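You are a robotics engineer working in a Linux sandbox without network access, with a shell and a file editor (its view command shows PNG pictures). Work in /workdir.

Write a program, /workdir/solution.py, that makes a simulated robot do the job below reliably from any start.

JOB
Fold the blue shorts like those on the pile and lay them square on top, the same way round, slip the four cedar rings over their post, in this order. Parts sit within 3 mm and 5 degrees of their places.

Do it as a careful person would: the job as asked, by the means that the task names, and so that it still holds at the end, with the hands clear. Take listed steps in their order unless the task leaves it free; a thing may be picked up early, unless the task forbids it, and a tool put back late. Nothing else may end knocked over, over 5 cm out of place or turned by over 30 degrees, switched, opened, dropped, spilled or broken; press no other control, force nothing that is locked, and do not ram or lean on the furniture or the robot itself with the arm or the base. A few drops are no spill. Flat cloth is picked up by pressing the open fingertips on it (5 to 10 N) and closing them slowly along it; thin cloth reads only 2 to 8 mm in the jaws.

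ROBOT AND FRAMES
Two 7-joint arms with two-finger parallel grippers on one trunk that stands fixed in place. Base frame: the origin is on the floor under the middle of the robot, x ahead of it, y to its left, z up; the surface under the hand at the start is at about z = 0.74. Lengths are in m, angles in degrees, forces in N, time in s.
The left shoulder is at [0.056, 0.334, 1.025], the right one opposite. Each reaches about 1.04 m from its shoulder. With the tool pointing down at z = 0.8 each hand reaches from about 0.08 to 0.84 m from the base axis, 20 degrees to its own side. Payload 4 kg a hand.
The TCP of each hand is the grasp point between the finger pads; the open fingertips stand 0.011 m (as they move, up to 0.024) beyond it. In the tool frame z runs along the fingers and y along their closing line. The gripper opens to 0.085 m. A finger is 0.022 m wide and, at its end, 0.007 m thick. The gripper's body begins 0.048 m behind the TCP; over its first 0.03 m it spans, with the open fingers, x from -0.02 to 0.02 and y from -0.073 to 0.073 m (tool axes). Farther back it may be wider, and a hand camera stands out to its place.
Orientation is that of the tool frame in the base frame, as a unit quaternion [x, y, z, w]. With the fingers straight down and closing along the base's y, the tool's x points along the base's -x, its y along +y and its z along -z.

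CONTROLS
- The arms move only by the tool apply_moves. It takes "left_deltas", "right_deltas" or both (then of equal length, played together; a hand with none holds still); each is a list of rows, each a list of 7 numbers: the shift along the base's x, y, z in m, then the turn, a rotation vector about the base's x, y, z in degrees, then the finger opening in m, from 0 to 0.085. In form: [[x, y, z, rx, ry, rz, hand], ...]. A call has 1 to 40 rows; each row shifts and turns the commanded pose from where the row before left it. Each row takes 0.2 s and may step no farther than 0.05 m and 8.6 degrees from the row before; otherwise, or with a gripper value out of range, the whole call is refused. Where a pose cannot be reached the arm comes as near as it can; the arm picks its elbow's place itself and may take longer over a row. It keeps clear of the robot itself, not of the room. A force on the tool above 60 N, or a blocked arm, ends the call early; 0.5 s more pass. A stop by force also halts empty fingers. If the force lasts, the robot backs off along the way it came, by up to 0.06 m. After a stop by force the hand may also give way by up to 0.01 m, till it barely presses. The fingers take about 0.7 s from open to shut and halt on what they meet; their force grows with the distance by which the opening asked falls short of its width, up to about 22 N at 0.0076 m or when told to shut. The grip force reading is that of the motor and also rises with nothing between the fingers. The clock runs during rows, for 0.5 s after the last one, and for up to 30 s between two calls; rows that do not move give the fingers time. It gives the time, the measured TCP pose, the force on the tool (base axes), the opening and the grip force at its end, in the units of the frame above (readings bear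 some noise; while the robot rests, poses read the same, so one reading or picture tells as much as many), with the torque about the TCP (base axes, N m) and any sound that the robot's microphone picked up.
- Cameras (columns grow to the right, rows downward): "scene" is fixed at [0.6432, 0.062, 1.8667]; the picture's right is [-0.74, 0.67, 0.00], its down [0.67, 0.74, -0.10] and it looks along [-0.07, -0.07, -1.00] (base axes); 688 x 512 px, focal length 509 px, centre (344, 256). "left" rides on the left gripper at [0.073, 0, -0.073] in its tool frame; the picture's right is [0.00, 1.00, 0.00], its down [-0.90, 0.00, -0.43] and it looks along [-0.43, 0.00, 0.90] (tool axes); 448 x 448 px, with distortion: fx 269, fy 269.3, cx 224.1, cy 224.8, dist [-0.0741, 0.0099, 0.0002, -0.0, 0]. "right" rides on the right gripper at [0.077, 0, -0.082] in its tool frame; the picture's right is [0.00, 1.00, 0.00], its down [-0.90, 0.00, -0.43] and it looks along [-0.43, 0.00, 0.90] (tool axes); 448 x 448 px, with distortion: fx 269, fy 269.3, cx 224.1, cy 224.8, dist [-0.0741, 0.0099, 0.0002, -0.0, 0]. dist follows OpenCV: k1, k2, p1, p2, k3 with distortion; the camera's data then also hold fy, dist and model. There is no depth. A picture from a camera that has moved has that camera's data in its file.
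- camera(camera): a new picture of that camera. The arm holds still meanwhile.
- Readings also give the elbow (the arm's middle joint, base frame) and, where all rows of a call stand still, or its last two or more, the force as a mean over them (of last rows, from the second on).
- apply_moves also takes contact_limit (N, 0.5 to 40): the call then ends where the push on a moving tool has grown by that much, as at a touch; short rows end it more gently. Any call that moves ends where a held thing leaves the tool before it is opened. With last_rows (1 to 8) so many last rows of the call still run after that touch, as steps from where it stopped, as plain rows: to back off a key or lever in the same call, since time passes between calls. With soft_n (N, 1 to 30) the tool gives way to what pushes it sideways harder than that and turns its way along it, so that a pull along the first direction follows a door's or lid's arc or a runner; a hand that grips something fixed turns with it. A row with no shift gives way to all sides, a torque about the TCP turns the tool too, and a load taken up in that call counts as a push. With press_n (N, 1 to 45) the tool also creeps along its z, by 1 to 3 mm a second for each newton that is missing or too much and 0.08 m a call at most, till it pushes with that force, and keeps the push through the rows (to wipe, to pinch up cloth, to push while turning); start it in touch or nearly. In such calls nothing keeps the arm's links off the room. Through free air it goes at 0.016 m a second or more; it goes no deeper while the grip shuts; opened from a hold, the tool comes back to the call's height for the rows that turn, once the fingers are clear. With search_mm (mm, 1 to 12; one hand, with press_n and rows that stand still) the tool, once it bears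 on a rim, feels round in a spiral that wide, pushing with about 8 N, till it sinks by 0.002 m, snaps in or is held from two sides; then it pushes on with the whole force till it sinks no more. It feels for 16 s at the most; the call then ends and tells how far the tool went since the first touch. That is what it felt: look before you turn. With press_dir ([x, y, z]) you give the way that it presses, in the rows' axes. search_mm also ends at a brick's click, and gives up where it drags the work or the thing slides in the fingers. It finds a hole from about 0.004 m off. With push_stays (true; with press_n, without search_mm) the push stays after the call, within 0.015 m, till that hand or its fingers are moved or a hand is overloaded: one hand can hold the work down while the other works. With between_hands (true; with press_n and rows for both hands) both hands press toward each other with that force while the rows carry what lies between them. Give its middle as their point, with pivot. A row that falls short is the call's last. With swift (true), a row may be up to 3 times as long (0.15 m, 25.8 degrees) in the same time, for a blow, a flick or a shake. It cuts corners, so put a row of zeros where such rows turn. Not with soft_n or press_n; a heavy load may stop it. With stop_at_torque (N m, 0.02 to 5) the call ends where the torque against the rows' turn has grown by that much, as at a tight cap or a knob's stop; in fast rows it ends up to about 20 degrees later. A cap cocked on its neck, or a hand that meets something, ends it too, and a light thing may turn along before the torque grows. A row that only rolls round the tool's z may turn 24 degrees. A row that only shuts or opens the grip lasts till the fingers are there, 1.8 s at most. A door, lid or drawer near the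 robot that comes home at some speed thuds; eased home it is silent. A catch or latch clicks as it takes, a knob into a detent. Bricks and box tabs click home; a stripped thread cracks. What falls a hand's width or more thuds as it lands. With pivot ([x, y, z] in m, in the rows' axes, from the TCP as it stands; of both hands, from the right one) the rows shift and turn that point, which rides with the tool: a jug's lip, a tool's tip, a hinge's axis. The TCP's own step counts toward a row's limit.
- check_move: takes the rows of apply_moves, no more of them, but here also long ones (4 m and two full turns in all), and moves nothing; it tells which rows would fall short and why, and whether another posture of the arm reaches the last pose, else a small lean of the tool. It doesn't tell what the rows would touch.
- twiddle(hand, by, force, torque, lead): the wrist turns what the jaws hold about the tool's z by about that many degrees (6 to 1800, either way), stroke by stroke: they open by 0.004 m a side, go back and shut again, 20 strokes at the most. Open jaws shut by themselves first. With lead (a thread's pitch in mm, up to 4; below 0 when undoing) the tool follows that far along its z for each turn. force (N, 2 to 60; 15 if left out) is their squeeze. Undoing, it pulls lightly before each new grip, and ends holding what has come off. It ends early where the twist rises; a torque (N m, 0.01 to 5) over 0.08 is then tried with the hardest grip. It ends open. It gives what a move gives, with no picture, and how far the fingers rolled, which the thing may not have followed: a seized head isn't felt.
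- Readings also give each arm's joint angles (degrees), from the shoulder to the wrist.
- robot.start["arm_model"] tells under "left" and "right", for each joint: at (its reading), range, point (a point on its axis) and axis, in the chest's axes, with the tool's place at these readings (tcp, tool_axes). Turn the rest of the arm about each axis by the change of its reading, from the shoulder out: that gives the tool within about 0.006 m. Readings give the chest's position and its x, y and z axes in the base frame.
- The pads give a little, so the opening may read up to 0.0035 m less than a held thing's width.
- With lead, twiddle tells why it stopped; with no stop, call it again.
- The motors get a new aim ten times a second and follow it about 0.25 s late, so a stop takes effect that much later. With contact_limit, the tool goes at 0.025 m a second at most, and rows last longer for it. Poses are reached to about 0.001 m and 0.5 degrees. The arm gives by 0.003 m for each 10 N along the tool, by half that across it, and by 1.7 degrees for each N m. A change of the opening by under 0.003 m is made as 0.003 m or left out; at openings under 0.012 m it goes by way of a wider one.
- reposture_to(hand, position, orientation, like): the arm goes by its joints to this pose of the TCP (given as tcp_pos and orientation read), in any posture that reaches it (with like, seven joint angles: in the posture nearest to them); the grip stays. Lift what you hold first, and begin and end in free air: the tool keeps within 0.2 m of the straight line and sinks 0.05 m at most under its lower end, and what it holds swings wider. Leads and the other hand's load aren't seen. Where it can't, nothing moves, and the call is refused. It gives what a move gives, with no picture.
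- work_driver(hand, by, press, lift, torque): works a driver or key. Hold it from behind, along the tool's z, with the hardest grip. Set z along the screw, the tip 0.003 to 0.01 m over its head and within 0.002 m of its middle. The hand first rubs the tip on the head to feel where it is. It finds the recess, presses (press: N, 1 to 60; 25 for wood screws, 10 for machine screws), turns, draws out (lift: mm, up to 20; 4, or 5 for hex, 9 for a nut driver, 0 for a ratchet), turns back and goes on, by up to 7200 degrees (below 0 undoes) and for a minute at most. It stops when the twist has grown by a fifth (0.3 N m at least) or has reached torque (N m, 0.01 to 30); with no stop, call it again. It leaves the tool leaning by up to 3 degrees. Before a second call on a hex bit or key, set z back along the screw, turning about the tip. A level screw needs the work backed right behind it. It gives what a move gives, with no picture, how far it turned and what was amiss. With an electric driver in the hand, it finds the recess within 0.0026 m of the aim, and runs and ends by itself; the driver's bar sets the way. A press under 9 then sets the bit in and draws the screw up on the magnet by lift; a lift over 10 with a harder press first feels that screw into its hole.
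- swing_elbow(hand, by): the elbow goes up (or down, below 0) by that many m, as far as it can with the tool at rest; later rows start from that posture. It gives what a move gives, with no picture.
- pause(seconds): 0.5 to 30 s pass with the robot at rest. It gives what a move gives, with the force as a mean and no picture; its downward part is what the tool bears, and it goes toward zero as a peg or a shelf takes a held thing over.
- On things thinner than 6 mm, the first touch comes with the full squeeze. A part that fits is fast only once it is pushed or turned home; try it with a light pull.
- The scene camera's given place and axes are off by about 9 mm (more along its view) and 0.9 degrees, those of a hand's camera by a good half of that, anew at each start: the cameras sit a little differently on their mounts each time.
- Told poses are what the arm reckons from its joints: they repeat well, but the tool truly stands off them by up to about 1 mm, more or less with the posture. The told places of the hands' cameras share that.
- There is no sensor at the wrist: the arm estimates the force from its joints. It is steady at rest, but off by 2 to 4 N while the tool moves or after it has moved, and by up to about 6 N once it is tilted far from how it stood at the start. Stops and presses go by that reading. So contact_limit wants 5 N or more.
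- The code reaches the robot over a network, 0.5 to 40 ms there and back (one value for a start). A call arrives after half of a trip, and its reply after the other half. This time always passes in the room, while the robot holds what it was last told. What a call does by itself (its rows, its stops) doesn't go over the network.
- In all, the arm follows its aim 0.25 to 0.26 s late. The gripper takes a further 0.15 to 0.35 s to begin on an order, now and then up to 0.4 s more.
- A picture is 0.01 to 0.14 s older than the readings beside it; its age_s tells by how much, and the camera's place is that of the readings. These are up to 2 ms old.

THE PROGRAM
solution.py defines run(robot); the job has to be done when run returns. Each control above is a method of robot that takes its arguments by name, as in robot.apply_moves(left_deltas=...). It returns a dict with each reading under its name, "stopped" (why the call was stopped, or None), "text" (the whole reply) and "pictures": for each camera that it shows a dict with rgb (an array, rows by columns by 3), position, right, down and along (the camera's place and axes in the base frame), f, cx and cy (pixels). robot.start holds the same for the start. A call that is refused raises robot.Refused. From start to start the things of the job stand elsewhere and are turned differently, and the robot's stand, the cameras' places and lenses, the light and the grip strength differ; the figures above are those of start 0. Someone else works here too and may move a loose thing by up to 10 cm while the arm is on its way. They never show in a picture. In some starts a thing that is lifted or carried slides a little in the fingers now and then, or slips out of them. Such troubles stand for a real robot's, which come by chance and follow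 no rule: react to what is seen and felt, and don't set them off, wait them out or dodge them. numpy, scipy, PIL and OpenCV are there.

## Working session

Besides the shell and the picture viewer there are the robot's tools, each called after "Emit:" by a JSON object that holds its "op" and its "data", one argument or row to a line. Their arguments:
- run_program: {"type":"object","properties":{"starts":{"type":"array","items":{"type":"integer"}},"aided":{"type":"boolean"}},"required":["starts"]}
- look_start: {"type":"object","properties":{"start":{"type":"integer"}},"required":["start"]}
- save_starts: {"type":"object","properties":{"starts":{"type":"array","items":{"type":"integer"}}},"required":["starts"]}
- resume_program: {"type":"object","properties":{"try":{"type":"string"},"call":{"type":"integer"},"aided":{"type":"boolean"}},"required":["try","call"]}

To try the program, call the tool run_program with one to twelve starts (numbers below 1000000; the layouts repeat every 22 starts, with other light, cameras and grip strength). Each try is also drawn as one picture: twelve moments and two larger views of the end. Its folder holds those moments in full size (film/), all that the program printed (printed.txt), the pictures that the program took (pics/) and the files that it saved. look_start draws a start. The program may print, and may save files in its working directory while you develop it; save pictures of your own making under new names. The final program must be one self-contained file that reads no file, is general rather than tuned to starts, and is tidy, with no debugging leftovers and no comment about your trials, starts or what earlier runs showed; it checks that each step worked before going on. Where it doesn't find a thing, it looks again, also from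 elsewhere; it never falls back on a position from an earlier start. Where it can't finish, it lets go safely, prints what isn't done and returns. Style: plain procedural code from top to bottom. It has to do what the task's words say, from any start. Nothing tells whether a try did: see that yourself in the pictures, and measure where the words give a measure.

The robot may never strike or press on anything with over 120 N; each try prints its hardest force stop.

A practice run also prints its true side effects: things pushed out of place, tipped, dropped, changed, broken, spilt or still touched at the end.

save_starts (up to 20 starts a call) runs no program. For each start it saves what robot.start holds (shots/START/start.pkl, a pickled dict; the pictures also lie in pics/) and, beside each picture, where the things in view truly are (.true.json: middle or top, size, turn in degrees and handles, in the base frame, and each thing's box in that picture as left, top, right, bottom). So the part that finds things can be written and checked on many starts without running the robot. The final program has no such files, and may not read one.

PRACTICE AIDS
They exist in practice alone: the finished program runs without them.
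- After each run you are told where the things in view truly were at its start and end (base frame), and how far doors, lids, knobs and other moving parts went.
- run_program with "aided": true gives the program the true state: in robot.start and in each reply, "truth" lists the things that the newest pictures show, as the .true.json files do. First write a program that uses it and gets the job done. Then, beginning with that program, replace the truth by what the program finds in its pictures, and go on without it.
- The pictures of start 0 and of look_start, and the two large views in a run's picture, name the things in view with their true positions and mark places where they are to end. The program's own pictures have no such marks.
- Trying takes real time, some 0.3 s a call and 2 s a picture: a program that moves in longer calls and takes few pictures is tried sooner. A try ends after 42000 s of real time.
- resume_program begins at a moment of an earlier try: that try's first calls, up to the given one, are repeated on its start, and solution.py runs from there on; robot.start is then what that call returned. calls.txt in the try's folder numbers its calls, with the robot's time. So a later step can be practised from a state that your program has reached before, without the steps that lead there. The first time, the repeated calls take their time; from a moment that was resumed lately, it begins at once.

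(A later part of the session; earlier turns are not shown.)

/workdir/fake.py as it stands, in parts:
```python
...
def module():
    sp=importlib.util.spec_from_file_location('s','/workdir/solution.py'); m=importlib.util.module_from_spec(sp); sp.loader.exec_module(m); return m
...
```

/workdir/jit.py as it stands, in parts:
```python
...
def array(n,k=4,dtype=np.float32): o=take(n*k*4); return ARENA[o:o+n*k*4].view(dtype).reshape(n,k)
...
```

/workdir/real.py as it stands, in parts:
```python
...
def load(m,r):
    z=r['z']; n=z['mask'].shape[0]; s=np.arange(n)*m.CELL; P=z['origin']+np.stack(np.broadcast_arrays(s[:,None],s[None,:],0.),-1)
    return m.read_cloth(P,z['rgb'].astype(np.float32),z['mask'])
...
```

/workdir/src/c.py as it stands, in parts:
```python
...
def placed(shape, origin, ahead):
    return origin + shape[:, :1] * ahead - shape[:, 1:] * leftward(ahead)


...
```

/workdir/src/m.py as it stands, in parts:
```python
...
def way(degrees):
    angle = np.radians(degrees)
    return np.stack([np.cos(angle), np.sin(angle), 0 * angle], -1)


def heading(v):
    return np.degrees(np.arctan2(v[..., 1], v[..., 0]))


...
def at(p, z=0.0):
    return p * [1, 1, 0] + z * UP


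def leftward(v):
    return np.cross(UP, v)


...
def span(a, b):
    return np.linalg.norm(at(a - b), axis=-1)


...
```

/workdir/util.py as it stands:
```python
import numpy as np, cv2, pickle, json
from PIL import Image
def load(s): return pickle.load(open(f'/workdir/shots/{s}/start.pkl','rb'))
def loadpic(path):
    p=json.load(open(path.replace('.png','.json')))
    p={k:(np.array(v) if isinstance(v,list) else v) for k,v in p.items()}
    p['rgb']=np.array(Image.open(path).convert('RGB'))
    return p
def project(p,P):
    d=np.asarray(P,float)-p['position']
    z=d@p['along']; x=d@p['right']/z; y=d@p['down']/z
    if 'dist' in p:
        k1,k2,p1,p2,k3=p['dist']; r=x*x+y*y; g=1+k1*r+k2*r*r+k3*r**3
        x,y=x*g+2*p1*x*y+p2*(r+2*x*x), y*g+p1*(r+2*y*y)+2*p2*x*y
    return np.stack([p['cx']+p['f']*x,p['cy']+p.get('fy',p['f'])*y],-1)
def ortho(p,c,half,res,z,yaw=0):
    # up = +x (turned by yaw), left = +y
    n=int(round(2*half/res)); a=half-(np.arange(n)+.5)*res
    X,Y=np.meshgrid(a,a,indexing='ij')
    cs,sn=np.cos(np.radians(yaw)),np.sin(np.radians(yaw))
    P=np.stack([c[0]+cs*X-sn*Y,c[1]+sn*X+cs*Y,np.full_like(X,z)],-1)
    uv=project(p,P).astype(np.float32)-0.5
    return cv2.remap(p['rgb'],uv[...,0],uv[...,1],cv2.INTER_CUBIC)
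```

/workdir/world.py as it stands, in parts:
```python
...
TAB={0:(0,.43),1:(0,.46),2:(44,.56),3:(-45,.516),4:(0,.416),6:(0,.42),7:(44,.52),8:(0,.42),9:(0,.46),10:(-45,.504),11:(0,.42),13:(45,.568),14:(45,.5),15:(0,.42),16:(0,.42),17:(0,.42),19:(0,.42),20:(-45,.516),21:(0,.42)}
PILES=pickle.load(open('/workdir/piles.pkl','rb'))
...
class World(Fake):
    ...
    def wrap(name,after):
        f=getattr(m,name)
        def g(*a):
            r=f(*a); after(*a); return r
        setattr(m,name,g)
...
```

View /workdir/v/a.png

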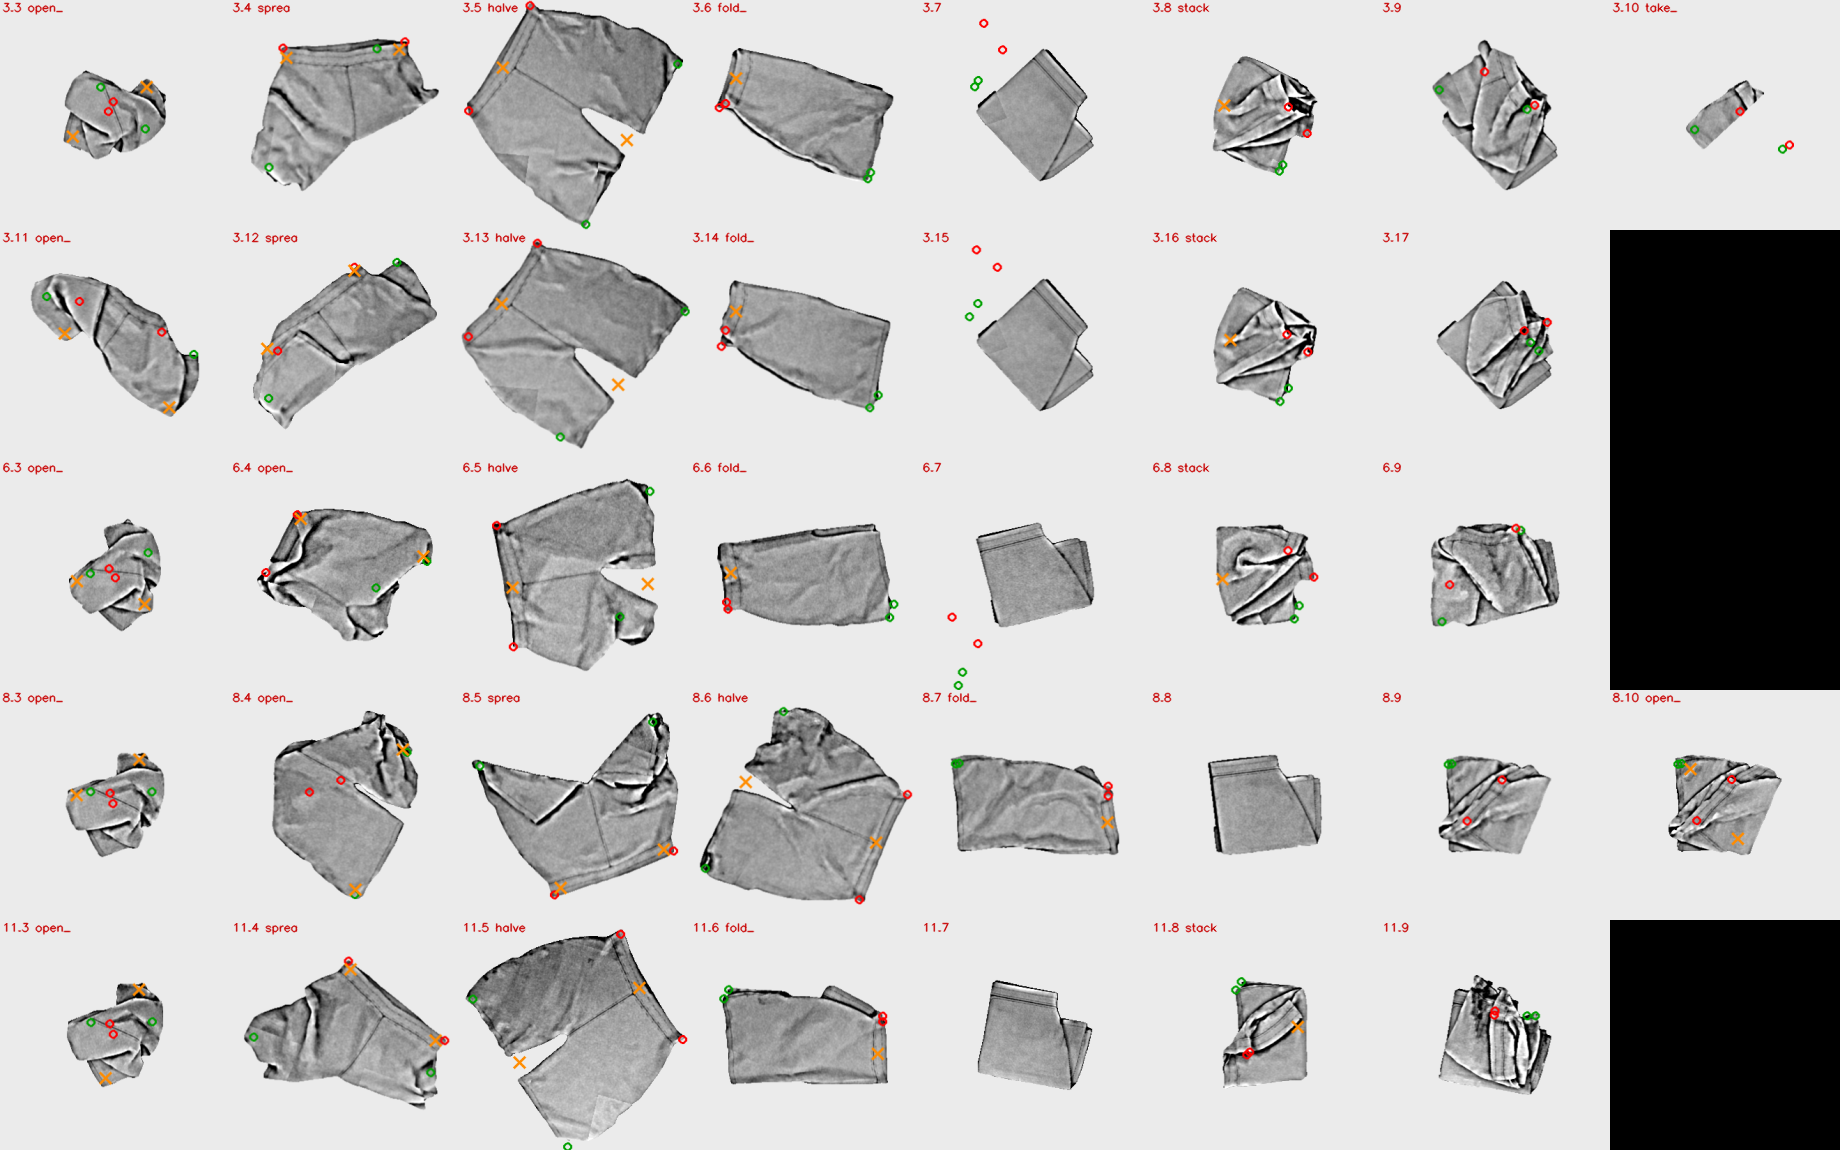

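```bash
cd /workdir && cat > side.py <<'EOF'
import sys,glob,pickle,cv2,numpy as np
from fake import module
m=module(); ims=[]; S=int(sys.argv[2])
for st in sys.argv[4:]:
    for f in sorted(glob.glob(f'runs/{sys.argv[1]}_start{st}/s*_*.pkl')):
        if not any(k in f for k in sys.argv[3].split(',')): continue
        d=pickle.load(open(f,'rb')); p=d['pic']; T=[t for t in d['truth'] or [] if t['name']=='blue shorts']; im=np.ascontiguousarray(p['rgb'][...,::-1])
        if T:
            q=(np.array(T[0]['centre'])-p['position'])@np.array([p['right'],p['down'],p['along']]).T; c=(p['cx']+p['f']*q[0]/q[2],p['cy']+p['f']*q[1]/q[2]); n=int(p['f']*.55/q[2]); im=cv2.getRectSubPix(im,(n,n),c)
        im=cv2.resize(im,(S,S),interpolation=cv2.INTER_CUBIC); cv2.putText(im,st+' '+f.split('/')[-1][:-4],(2,11),0,.4,(0,0,255),1,cv2.LINE_AA); ims.append(im)
N=1600//S; ims+=[ims[0]*0]*(-len(ims)%N); cv2.imwrite('v/a.png',np.vstack([np.hstack(ims[k:k+N]) for k in range(0,len(ims),N)]))
EOF
python side.py 020 260 side 3 6 8 11; python - <<'EOF'
import pickle,numpy as np
from fake import module
from world import TAB,PILES
m=module(); S={'l':np.array([.057,.334,0]),'r':np.array([.057,-.334,0])}
for st in sorted(PILES):
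    o,a=m.at(np.r_[PILES[st][0][:2],0]),m.way(PILES[st][1]); P=m.placed(np.array([(0,0),(.26,0),(.26,.18),(0,.27)]),o,a); A=m.way(TAB.get(st,(0,.42))[0])
    print(st,TAB.get(st),np.round(o[:2],2),round(m.wrap(PILES[st][1]-TAB.get(st,(0,))[0])),'depth',round(o@A-TAB.get(st,(0,.42))[1],2),'L',np.round(m.span(P,S['l']),2),'R',np.round(m.span(P,S['r']),2))
EOF
```

```text
0 (0, 0.43) [ 0.68 -0.25] -11 depth 0.25 L [0.86 1.09 1.17 1.02] R [0.63 0.88 0.86 0.6 ]
1 (0, 0.46) [ 0.78 -0.34] -22 depth 0.32 L [0.99 1.23 1.3  1.11] R [0.72 0.97 0.93 0.67]
2 (44, 0.56) [0.7  0.53] -22 depth 0.31 L [0.67 0.93 0.96 0.74] R [1.08 1.31 1.24 0.96]
3 (-45, 0.516) [ 0.35 -0.67] -2 depth 0.2 L [1.04 1.28 1.36 1.19] R [0.44 0.7  0.73 0.52]
4 (0, 0.416) [0.58 0.05] 7 depth 0.17 L [0.6  0.83 0.92 0.79] R [0.65 0.89 0.84 0.57]
6 (0, 0.42) [ 0.66 -0.24] 15 depth 0.24 L [0.83 0.99 1.12 1.07] R [0.61 0.87 0.9  0.69]
7 (44, 0.52) [0.68 0.42] -22 depth 0.26 L [0.63 0.88 0.93 0.74] R [0.97 1.21 1.15 0.88]
8 (0, 0.42) [ 0.58 -0.33] 10 depth 0.16 L [0.84 0.99 1.14 1.09] R [0.52 0.78 0.82 0.63]
9 (0, 0.46) [ 0.74 -0.33] -16 depth 0.28 L [0.95 1.19 1.27 1.11] R [0.68 0.93 0.92 0.66]
10 (-45, 0.504) [ 0.32 -0.79] -5 depth 0.28 L [1.15 1.39 1.47 1.3 ] R [0.53 0.79 0.83 0.63]
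11 (0, 0.42) [ 0.72 -0.24] -10 depth 0.3 L [0.88 1.11 1.2  1.05] R [0.67 0.92 0.9  0.65]
13 (45, 0.568) [0.69 0.5 ] -14 depth 0.28 L [0.66 0.91 0.96 0.78] R [1.05 1.29 1.25 0.98]
14 (45, 0.5) [0.72 0.24] -18 depth 0.18 L [0.67 0.9  0.99 0.86] R [0.88 1.13 1.12 0.86]
15 (0, 0.42) [ 0.68 -0.32] 1 depth 0.26 L [0.9  1.09 1.21 1.11] R [0.62 0.88 0.9  0.67]
16 (0, 0.42) [ 0.55 -0.34] 21 depth 0.13 L [0.83 0.93 1.09 1.09] R [0.49 0.74 0.8  0.64]
17 (0, 0.42) [ 0.62 -0.38] 11 depth 0.2 L [0.91 1.06 1.2  1.16] R [0.57 0.82 0.87 0.69]
19 (0, 0.42) [ 0.65 -0.41] 9 depth 0.23 L [0.95 1.1  1.24 1.19] R [0.59 0.85 0.9  0.72]
20 (-45, 0.516) [ 0.42 -0.62] 0 depth 0.22 L [1.02 1.26 1.33 1.16] R [0.46 0.72 0.73 0.5 ]
21 (0, 0.42) [ 0.59 -0.18] -2 depth 0.17 L [0.74 0.95 1.05 0.94] R [0.55 0.81 0.79 0.54]
```

View /workdir/v/a.png

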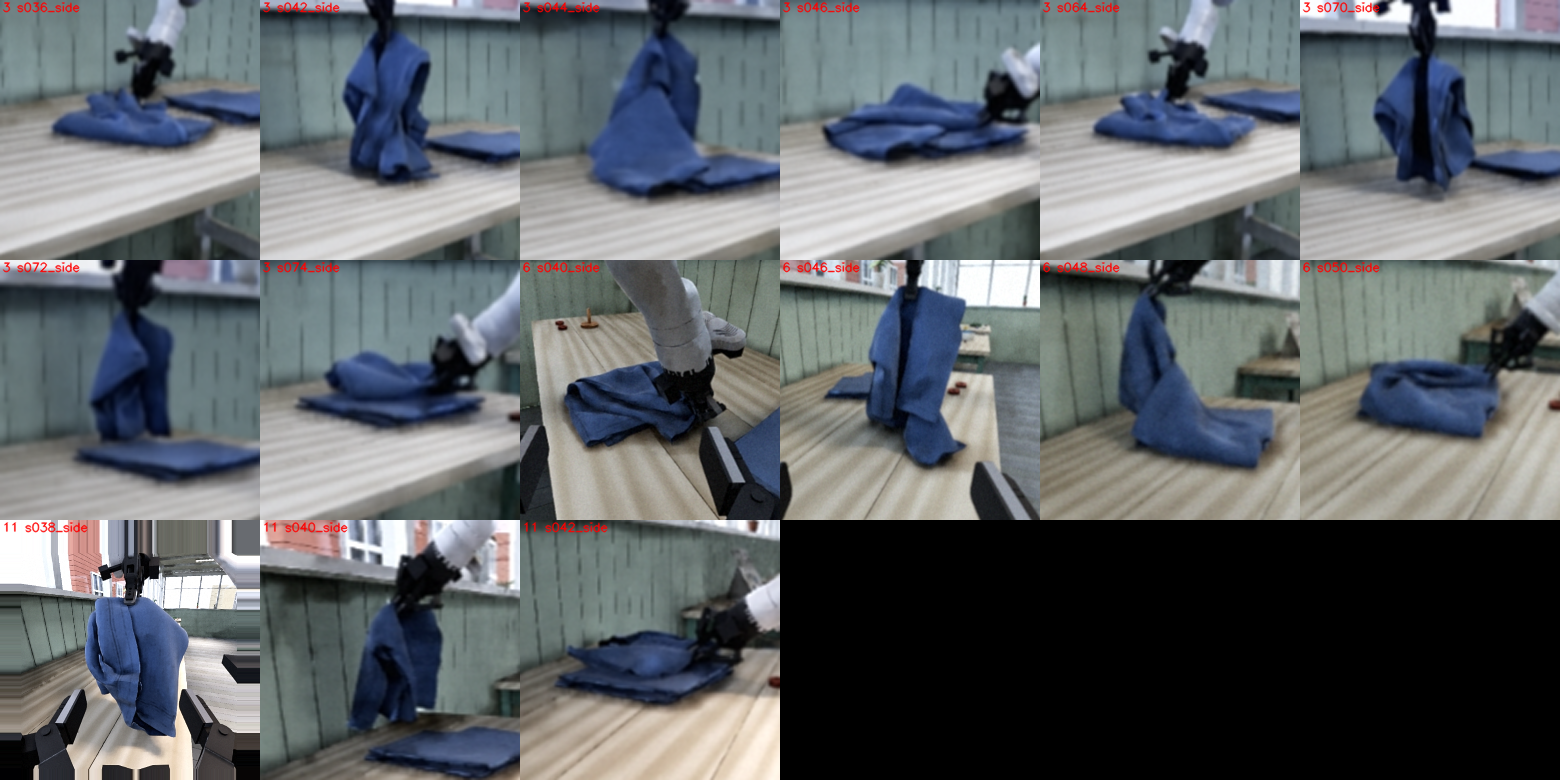

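```bash
cd /workdir && python - <<'EOF'
import pickle,glob,numpy as np
from fake import module
m=module()
for st in (3,6,8,11):
    W=pickle.load(open(f'runs/020_start{st}/world.pkl','rb')); o,a=W['pile']; seen={}
    for f in sorted(glob.glob(f'runs/020_start{st}/s0*.pkl'))[:22]:
        for t in pickle.load(open(f,'rb'))['truth'] or []:
            if t['name']=='folded shorts': seen[round(t['centre'][2],2)]=t
    for t in seen.values():
        c=np.array(t['centre'])-o; print(st,round(c@a,3),round(-c@m.leftward(a),3),round(m.heading(a),1),{k:v for k,v in t.items() if k not in('box',)})
EOF
grep -n "SURVEY\|list_things\|calibrate\|find_table" runs/020_start4/log.txt | cut -c1-420
```

```text
3 0.128 0.151 -47.3 {'name': 'folded shorts', 'centre': [0.326, -0.866, 0.764], 'size': [0.317, 0.278, 0.016], 'yaw': -137.0, 'tilt': 0, 'foot_top_z': [0.756, 0.772]}
3 0.119 0.15 -47.3 {'name': 'folded shorts', 'centre': [0.321, -0.859, 0.748], 'size': [0.317, 0.278, 0.016], 'yaw': -139.0, 'tilt': 0, 'foot_top_z': [0.737, 0.758]}
6 0.131 0.152 14.5 {'name': 'folded shorts', 'centre': [0.821, -0.346, 0.764], 'size': [0.317, 0.278, 0.016], 'yaw': -75.0, 'tilt': 0, 'foot_top_z': [0.756, 0.772]}
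6 0.125 0.143 14.5 {'name': 'folded shorts', 'centre': [0.813, -0.339, 0.748], 'size': [0.317, 0.278, 0.016], 'yaw': -78.0, 'tilt': 0, 'foot_top_z': [0.737, 0.758]}
8 0.13 0.149 9.4 {'name': 'folded shorts', 'centre': [0.734, -0.452, 0.764], 'size': [0.317, 0.278, 0.016], 'yaw': -80.0, 'tilt': 0, 'foot_top_z': [0.756, 0.772]}
8 0.125 0.145 9.4 {'name': 'folded shorts', 'centre': [0.728, -0.448, 0.748], 'size': [0.317, 0.278, 0.016], 'yaw': -83.0, 'tilt': 0, 'foot_top_z': [0.737, 0.758]}
11 0.129 0.15 -10.2 {'name': 'folded shorts', 'centre': [0.828, -0.416, 0.764], 'size': [0.317, 0.278, 0.016], 'yaw': -100.0, 'tilt': 0, 'foot_top_z': [0.756, 0.772]}
11 0.124 0.142 -10.2 {'name': 'folded shorts', 'centre': [0.824, -0.407, 0.748], 'size': [0.317, 0.278, 0.016], 'yaw': -102.0, 'tilt': 0, 'foot_top_z': [0.737, 0.758]}
1:< find_table [[0.416, 0.0, 0.74], [1.0, 0.0, 0.0]]
2:< find_table [[0.416, -0.206, 0.74], [1.0, 0.0, 0.0]]
3:< list_things [{'kind': 'ring', 'place': [0.469, -0.051, 0.748]}, {'kind': 'ring', 'place': [0.518, -0.192, 0.748]}]
4:< list_things [{'kind': 'ring', 'place': [0.468, -0.054, 0.748]}, {'kind': 'ring', 'place': [0.518, -0.192, 0.748]}]
5:< list_things [{'kind': 'ring', 'place': [0.468, -0.054, 0.748]}, {'kind': 'ring', 'place': [0.518, -0.192, 0.748]}]
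6:< list_things [{'kind': 'ring', 'place': [0.468, -0.054, 0.748]}, {'kind': 'ring', 'place': [0.52, -0.191, 0.748]}]
7:SURVEY False {'scene': [0.0, 0.0, 0.0, 0.0, 0.0, 0.0], 'right': [0.0, 0.0, 0.0, 0.0, 0.0, 0.0], 'left': [0.0, 0.0, 0.0, 0.0, 0.0, 0.0]} None
```

```bash
cd /workdir; ls; wc -l src/*.py; cat all.sh mk.sh; cat src/m.py
```

```text
all.sh
cache
cloth.py
dry.py
fake.py
jit.py
lab.py
lay.py
log.txt
mk.sh
mont.py
mos.py
ops.py
pics
piles.pkl
plans.py
real.py
runs
seq.py
shots
show.py
side.py
sim.py
solution.py
src
src_018
start0
t1.py
t2.py
t3.py
t4.py
t5.py
t6.py
t7.py
t8.py
tab.py
util.py
v
views.py
world.py
x1.py
x2.py
x3.py
x4.py
x5.py
x6.py
    45 src/a1.py
    56 src/base0.py
    68 src/base1.py
    22 src/base2.py
   201 src/c.py
    99 src/d.py
    13 src/e1.py
    23 src/e2.py
    15 src/e3.py
    20 src/e4.py
    27 src/e5.py
    31 src/e6.py
    33 src/e7.py
    43 src/e8.py
   131 src/e9.py
   428 src/f.py
   128 src/l.py
   258 src/m.py
   162 src/p.py
   210 src/r.py
   120 src/s.py
    14 src/v1.py
    20 src/z.py
  2167 total
#!/bin/bash
cd /workdir; ./mk.sh src/m.py src/p.py src/c.py src/s.py src/r.py src/l.py src/f.py src/z.py "$@"
#!/bin/bash
cat "$@" > /workdir/solution.py
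"""Fold the shorts like those on the pile, lay them on top, then slip the cedar rings over their post."""
from itertools import zip_longest

import cv2
import numpy as np
from scipy.ndimage import gaussian_filter1d
from scipy.optimize import least_squares, minimize
from scipy.spatial.transform import Rotation

UP = np.array([0.0, 0.0, 1.0])
HANDS = ("left", "right")
SIDE = {"left": 1, "right": -1}
UPPER_ARM, FOREARM, WRIST = 0.4208, 0.3143, 0.3095
OPEN, HOVER = 0.085, 0.16
TABLE, TABLE_LENGTH, TABLE_DEPTH = 0.74, 1.6, 0.72
RING_RADIUS, RING_THICKNESS, POST_RADIUS, POST_HEIGHT = 0.021, 0.015, 0.042, 0.085
WAIST, LENGTH, FOLDED_LENGTH, FOLDED_WIDTH, PILE_HEIGHT = 0.36, 0.465, 0.26, 0.294, 0.032
# Outlines as (ahead, to the right): the shorts folded once, from the waist; folded twice, and the pile, from the cross fold.
HALVED = np.array([(0, 0), (0.465, 0.05), (0.465, 0.293), (0.27, 0.265), (0.13, 0.229), (0.04, 0.182), (0, 0.18)])
FOLDED = np.array([(0, 0.028), (0.26, 0), (0.26, 0.18), (0.22, 0.183), (0.19, 0.203), (0.19, 0.294), (0, 0.266)])
PILE = np.array([(0, 0), (0.26, 0), (0.258, 0.184), (0.221, 0.186), (0.19, 0.204), (0.191, 0.278),
                 (0.178, 0.28), (0.178, 0.294), (0.04, 0.282), (0, 0.272)])
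CELL, STEPS = 0.002, 30
now = {}


# ---------------------------------------------------------------- geometry

def unit(v):
    return v / np.maximum(np.linalg.norm(v, axis=-1, keepdims=True), 1e-9)


def way(degrees):
    angle = np.radians(degrees)
    return np.stack([np.cos(angle), np.sin(angle), 0 * angle], -1)


def heading(v):
    return np.degrees(np.arctan2(v[..., 1], v[..., 0]))


def wrap(degrees):
    return (degrees + 180) % 360 - 180


def at(p, z=0.0):
    return p * [1, 1, 0] + z * UP


def leftward(v):
    return np.cross(UP, v)


def dot(a, b):
    return (a * b).sum(-1)


def span(a, b):
    return np.linalg.norm(at(a - b), axis=-1)


def over(value, limit):
    return np.maximum(value - limit, 0)


def frame(z, x):
    z = unit(z)
    x = unit(x - z * (x @ z))
    return Rotation.from_matrix(np.stack([x, np.cross(z, x), z], 1))


def turn(axis, degrees):
    return Rotation.from_rotvec(unit(np.asarray(axis, float)) * np.radians(degrees))


def depth_in(points, origin, ahead, lengthwise, leftwise):
    """How deep points lie in a level rectangle, given by its ranges ahead of and to the left of an origin."""
    a, b = dot(points - origin, ahead), dot(points - origin, leftward(ahead))
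    return over(np.min([a - lengthwise[0], lengthwise[1] - a, b - leftwise[0], leftwise[1] - b], 0), 0)


# ---------------------------------------------------------------- arms

def shoulder(hand):
    return now["shoulder"][hand]


def other(hand):
    return "right" if hand == "left" else "left"


def nearest(*points):
    return min(HANDS, key=lambda hand: max(span(p, shoulder(hand)) for p in points))


def position(hand):
    return np.array(now["reading"][hand + "_tcp_pos"])


def orientation(hand):
    return Rotation.from_quat(now["reading"][hand + "_orientation"])


def gap(hand):
    return now["reading"][hand + "_finger_gap"]


def elbow_for(wrist):
    """The raised elbow for a wrist, both measured from the shoulder."""
    reach = np.clip(np.linalg.norm(wrist, axis=-1, keepdims=True), 0.2, UPPER_ARM + FOREARM - 0.001)
    along = unit(wrist)
    base = (UPPER_ARM ** 2 - FOREARM ** 2 + reach ** 2) / (2 * reach)
    return base * along + np.sqrt(UPPER_ARM ** 2 - base ** 2) * unit(UP - along * along[..., 2:])


def slack(hand, p, rotation):
    """How far (m) a pose of the tool is inside the arm's limits."""
    z = rotation.apply(UP)
    wrist = p - WRIST * z - shoulder(hand)
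    reach = np.linalg.norm(wrist)
    bend = np.degrees(np.arccos(np.clip(unit(wrist - elbow_for(wrist)) @ z, -1, 1)))
    return min(UPPER_ARM + FOREARM - 0.012 - reach, reach - 0.27, (110 - bend) / 300)


def posture(hand, p, rotation):
    """Joint angles for a pose, with the elbow up."""
    wrist = p - WRIST * rotation.apply(UP) - shoulder(hand)
    upper, fore = unit(elbow_for(wrist)), unit(wrist - elbow_for(wrist))
    bend = np.degrees(np.arccos(upper @ fore))
    upper_frame = frame(upper, fore)
    hand_frame = (upper_frame * turn([0, 1, 0], bend)).inv() * rotation * turn(UP, 180)
    angles = []
    for joint in (upper_frame, hand_frame):
        a, b, c = joint.as_euler("ZYZ", degrees=True)
        angles.append((wrap(a + 180), -b, wrap(c + 180)) if abs(c if joint is upper_frame else a) > 90 else (a, b, c))
    (a, b, c), (d, e, f) = angles
    return [float(q) for q in (-SIDE[hand] * a, b, SIDE[hand] * c, bend, SIDE[hand] * d, e, SIDE[hand] * f)]


def lean_needed(hand, p, rotation, axis, most=110):
    """The least turn of the tool about an axis with which the arm reaches p."""
    options = []
    for lean in sorted(range(-50, most + 1, 2), key=abs):
        options.append((slack(hand, p, turn(axis, lean) * rotation), lean))
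        if options[-1][0] > 0:
            break
    return max(options)[1]


def reaching(hand, p, rotation):
    """The rotation, tipped away from the shoulder or toward it as far as the reach needs."""
    axis = np.cross(rotation.apply(UP), p - shoulder(hand))
    return turn(axis, lean_needed(hand, p, rotation, axis)) * rotation


def upright(yaw):
    """Fingers straight down, with the camera on the side of this heading."""
    return frame(-UP, way(yaw))


def level(hand, p, closing, least=0):
    """Fingers that close level along a direction, the camera outward, leaning as far as the reach needs."""
    toward = leftward(closing) * (1 if leftward(closing) @ (p - shoulder(hand)) >= 0 else -1)
    axis, rotation = -leftward(toward), upright(heading(toward))
    return turn(axis, max(least, lean_needed(hand, p, rotation, axis, 64))) * rotation


def lean_of(rotation):
    return np.degrees(np.arccos(np.clip(-rotation.apply(UP)[2], -1, 1)))


def yaw_of(rotation):
    return heading((turn(np.cross(rotation.apply(UP), -UP), lean_of(rotation)) * rotation).apply([1, 0, 0]))


def outward(hand, p):
    return heading(p - shoulder(hand))


def tip_length(opening):
    """How far the fingertips stand beyond the TCP."""
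    return 0.024 - 0.93 * (0.057 - np.sqrt(0.057 ** 2 - (opening / 2 - 0.005) ** 2))


def tip_offset(rotation, opening):
    """From the TCP to the lowest point of the fingertips, midway between them."""
    x, _, z = rotation.as_matrix().T
    return z * tip_length(opening) - x * 0.010 * np.clip(4 * x[2], -1, 1)


def hangs_below(rotation, opening):
    """How far the lowest of fingertips, knuckles and camera lies under the TCP."""
    parts = [(0.011, opening / 2 + 0.007, tip_length(opening)), (0.02, 0.063 + 0.12 * opening, -0.048)]
    corners = [(sx * x, sy * y, z) for x, y, z in parts for sx in (1, -1) for sy in (1, -1)]
    return -rotation.apply(corners + [(0.11, 0.03, -0.065), (0.11, -0.03, -0.065)])[:, 2].min()


def move(ways, step=0.048, **options):
    """Play waypoints (position, rotation, opening, least rows) for one or both hands. None keeps a value."""
    last = {h: (position(h), orientation(h), now["opening"][h]) for h in ways}
    rows = {h: [] for h in ways}
    for points in zip_longest(*ways.values(), fillvalue=(None,)):
        count, steps = 1, {}
        for h, point in zip(ways, points):
            point = (*point, None, None, None)
            goal = [old if new is None else new for old, new in zip(last[h], point)]
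            shift, roll = goal[0] - last[h][0], (goal[1] * last[h][1].inv()).as_rotvec(degrees=True)
            count = max(count, np.linalg.norm(shift) / step, np.linalg.norm(roll) / 8.4, point[3] or 1)
            steps[h], last[h] = (shift, roll, last[h][2], goal[2]), goal
        count = int(np.ceil(count))
        for h, (shift, roll, first, final) in steps.items():
            for opening in np.linspace(first, final, count + 1)[1:]:
                rows[h].append([float(v) for v in (*shift / count, *roll / count, opening)])
    for first in range(0, len(rows[h]), 40):
        part = {h: rows[h][first:first + 40] for h in ways}
        now["reading"] = now["robot"].apply_moves(**{h + "_deltas": part[h] for h in ways}, **options)
        now["opening"].update({h: part[h][-1][6] for h in ways})
        if now["reading"]["stopped"]:
            return False
    return all(np.linalg.norm(position(h) - last[h][0]) < 0.025 for h in ways)


def go(hand, p=None, rotation=None, opening=None, rows=None, **options):
    return move({hand: [(p, rotation, opening, rows)]}, **options)


def rise(hand):
    """Take an empty hand straight up to where it can travel, and open it."""
    p = at(position(hand), max(position(hand)[2], TABLE + HOVER))
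    if p[2] > position(hand)[2] + 0.025 or now["opening"][hand] < OPEN:
        go(hand, p, reaching(hand, p, orientation(hand)), OPEN)


def travel(hand, p, rotation):
    """Bring an empty hand through free air to a pose, in the usual posture."""
    robot = now["robot"]
    rise(hand)
    try:
        now["reading"] = robot.reposture_to(hand=hand, position=[float(v) for v in p],
                                            orientation=[float(v) for v in rotation.as_quat()],
                                            like=posture(hand, p, rotation))
    except robot.Refused:
        go(hand, p, rotation)
    return np.linalg.norm(position(hand) - p) < 0.01


def rest(hand):
    p = shoulder(hand) + 0.40 * way(35 * SIDE[hand])
    if np.linalg.norm(position(hand) - p) > 0.01:
        travel(hand, p, upright(35 * SIDE[hand]))


def begin(robot):
    start = robot.start
    now.update(robot=robot, reading=start, opening={}, shoulder={}, mount={c: np.zeros(6) for c in start["pictures"]})
    for hand in HANDS:
        now["shoulder"][hand] = np.add(start["chest position"], start["arm_model"][hand]["point"][1])
        now["opening"][hand] = OPEN
```

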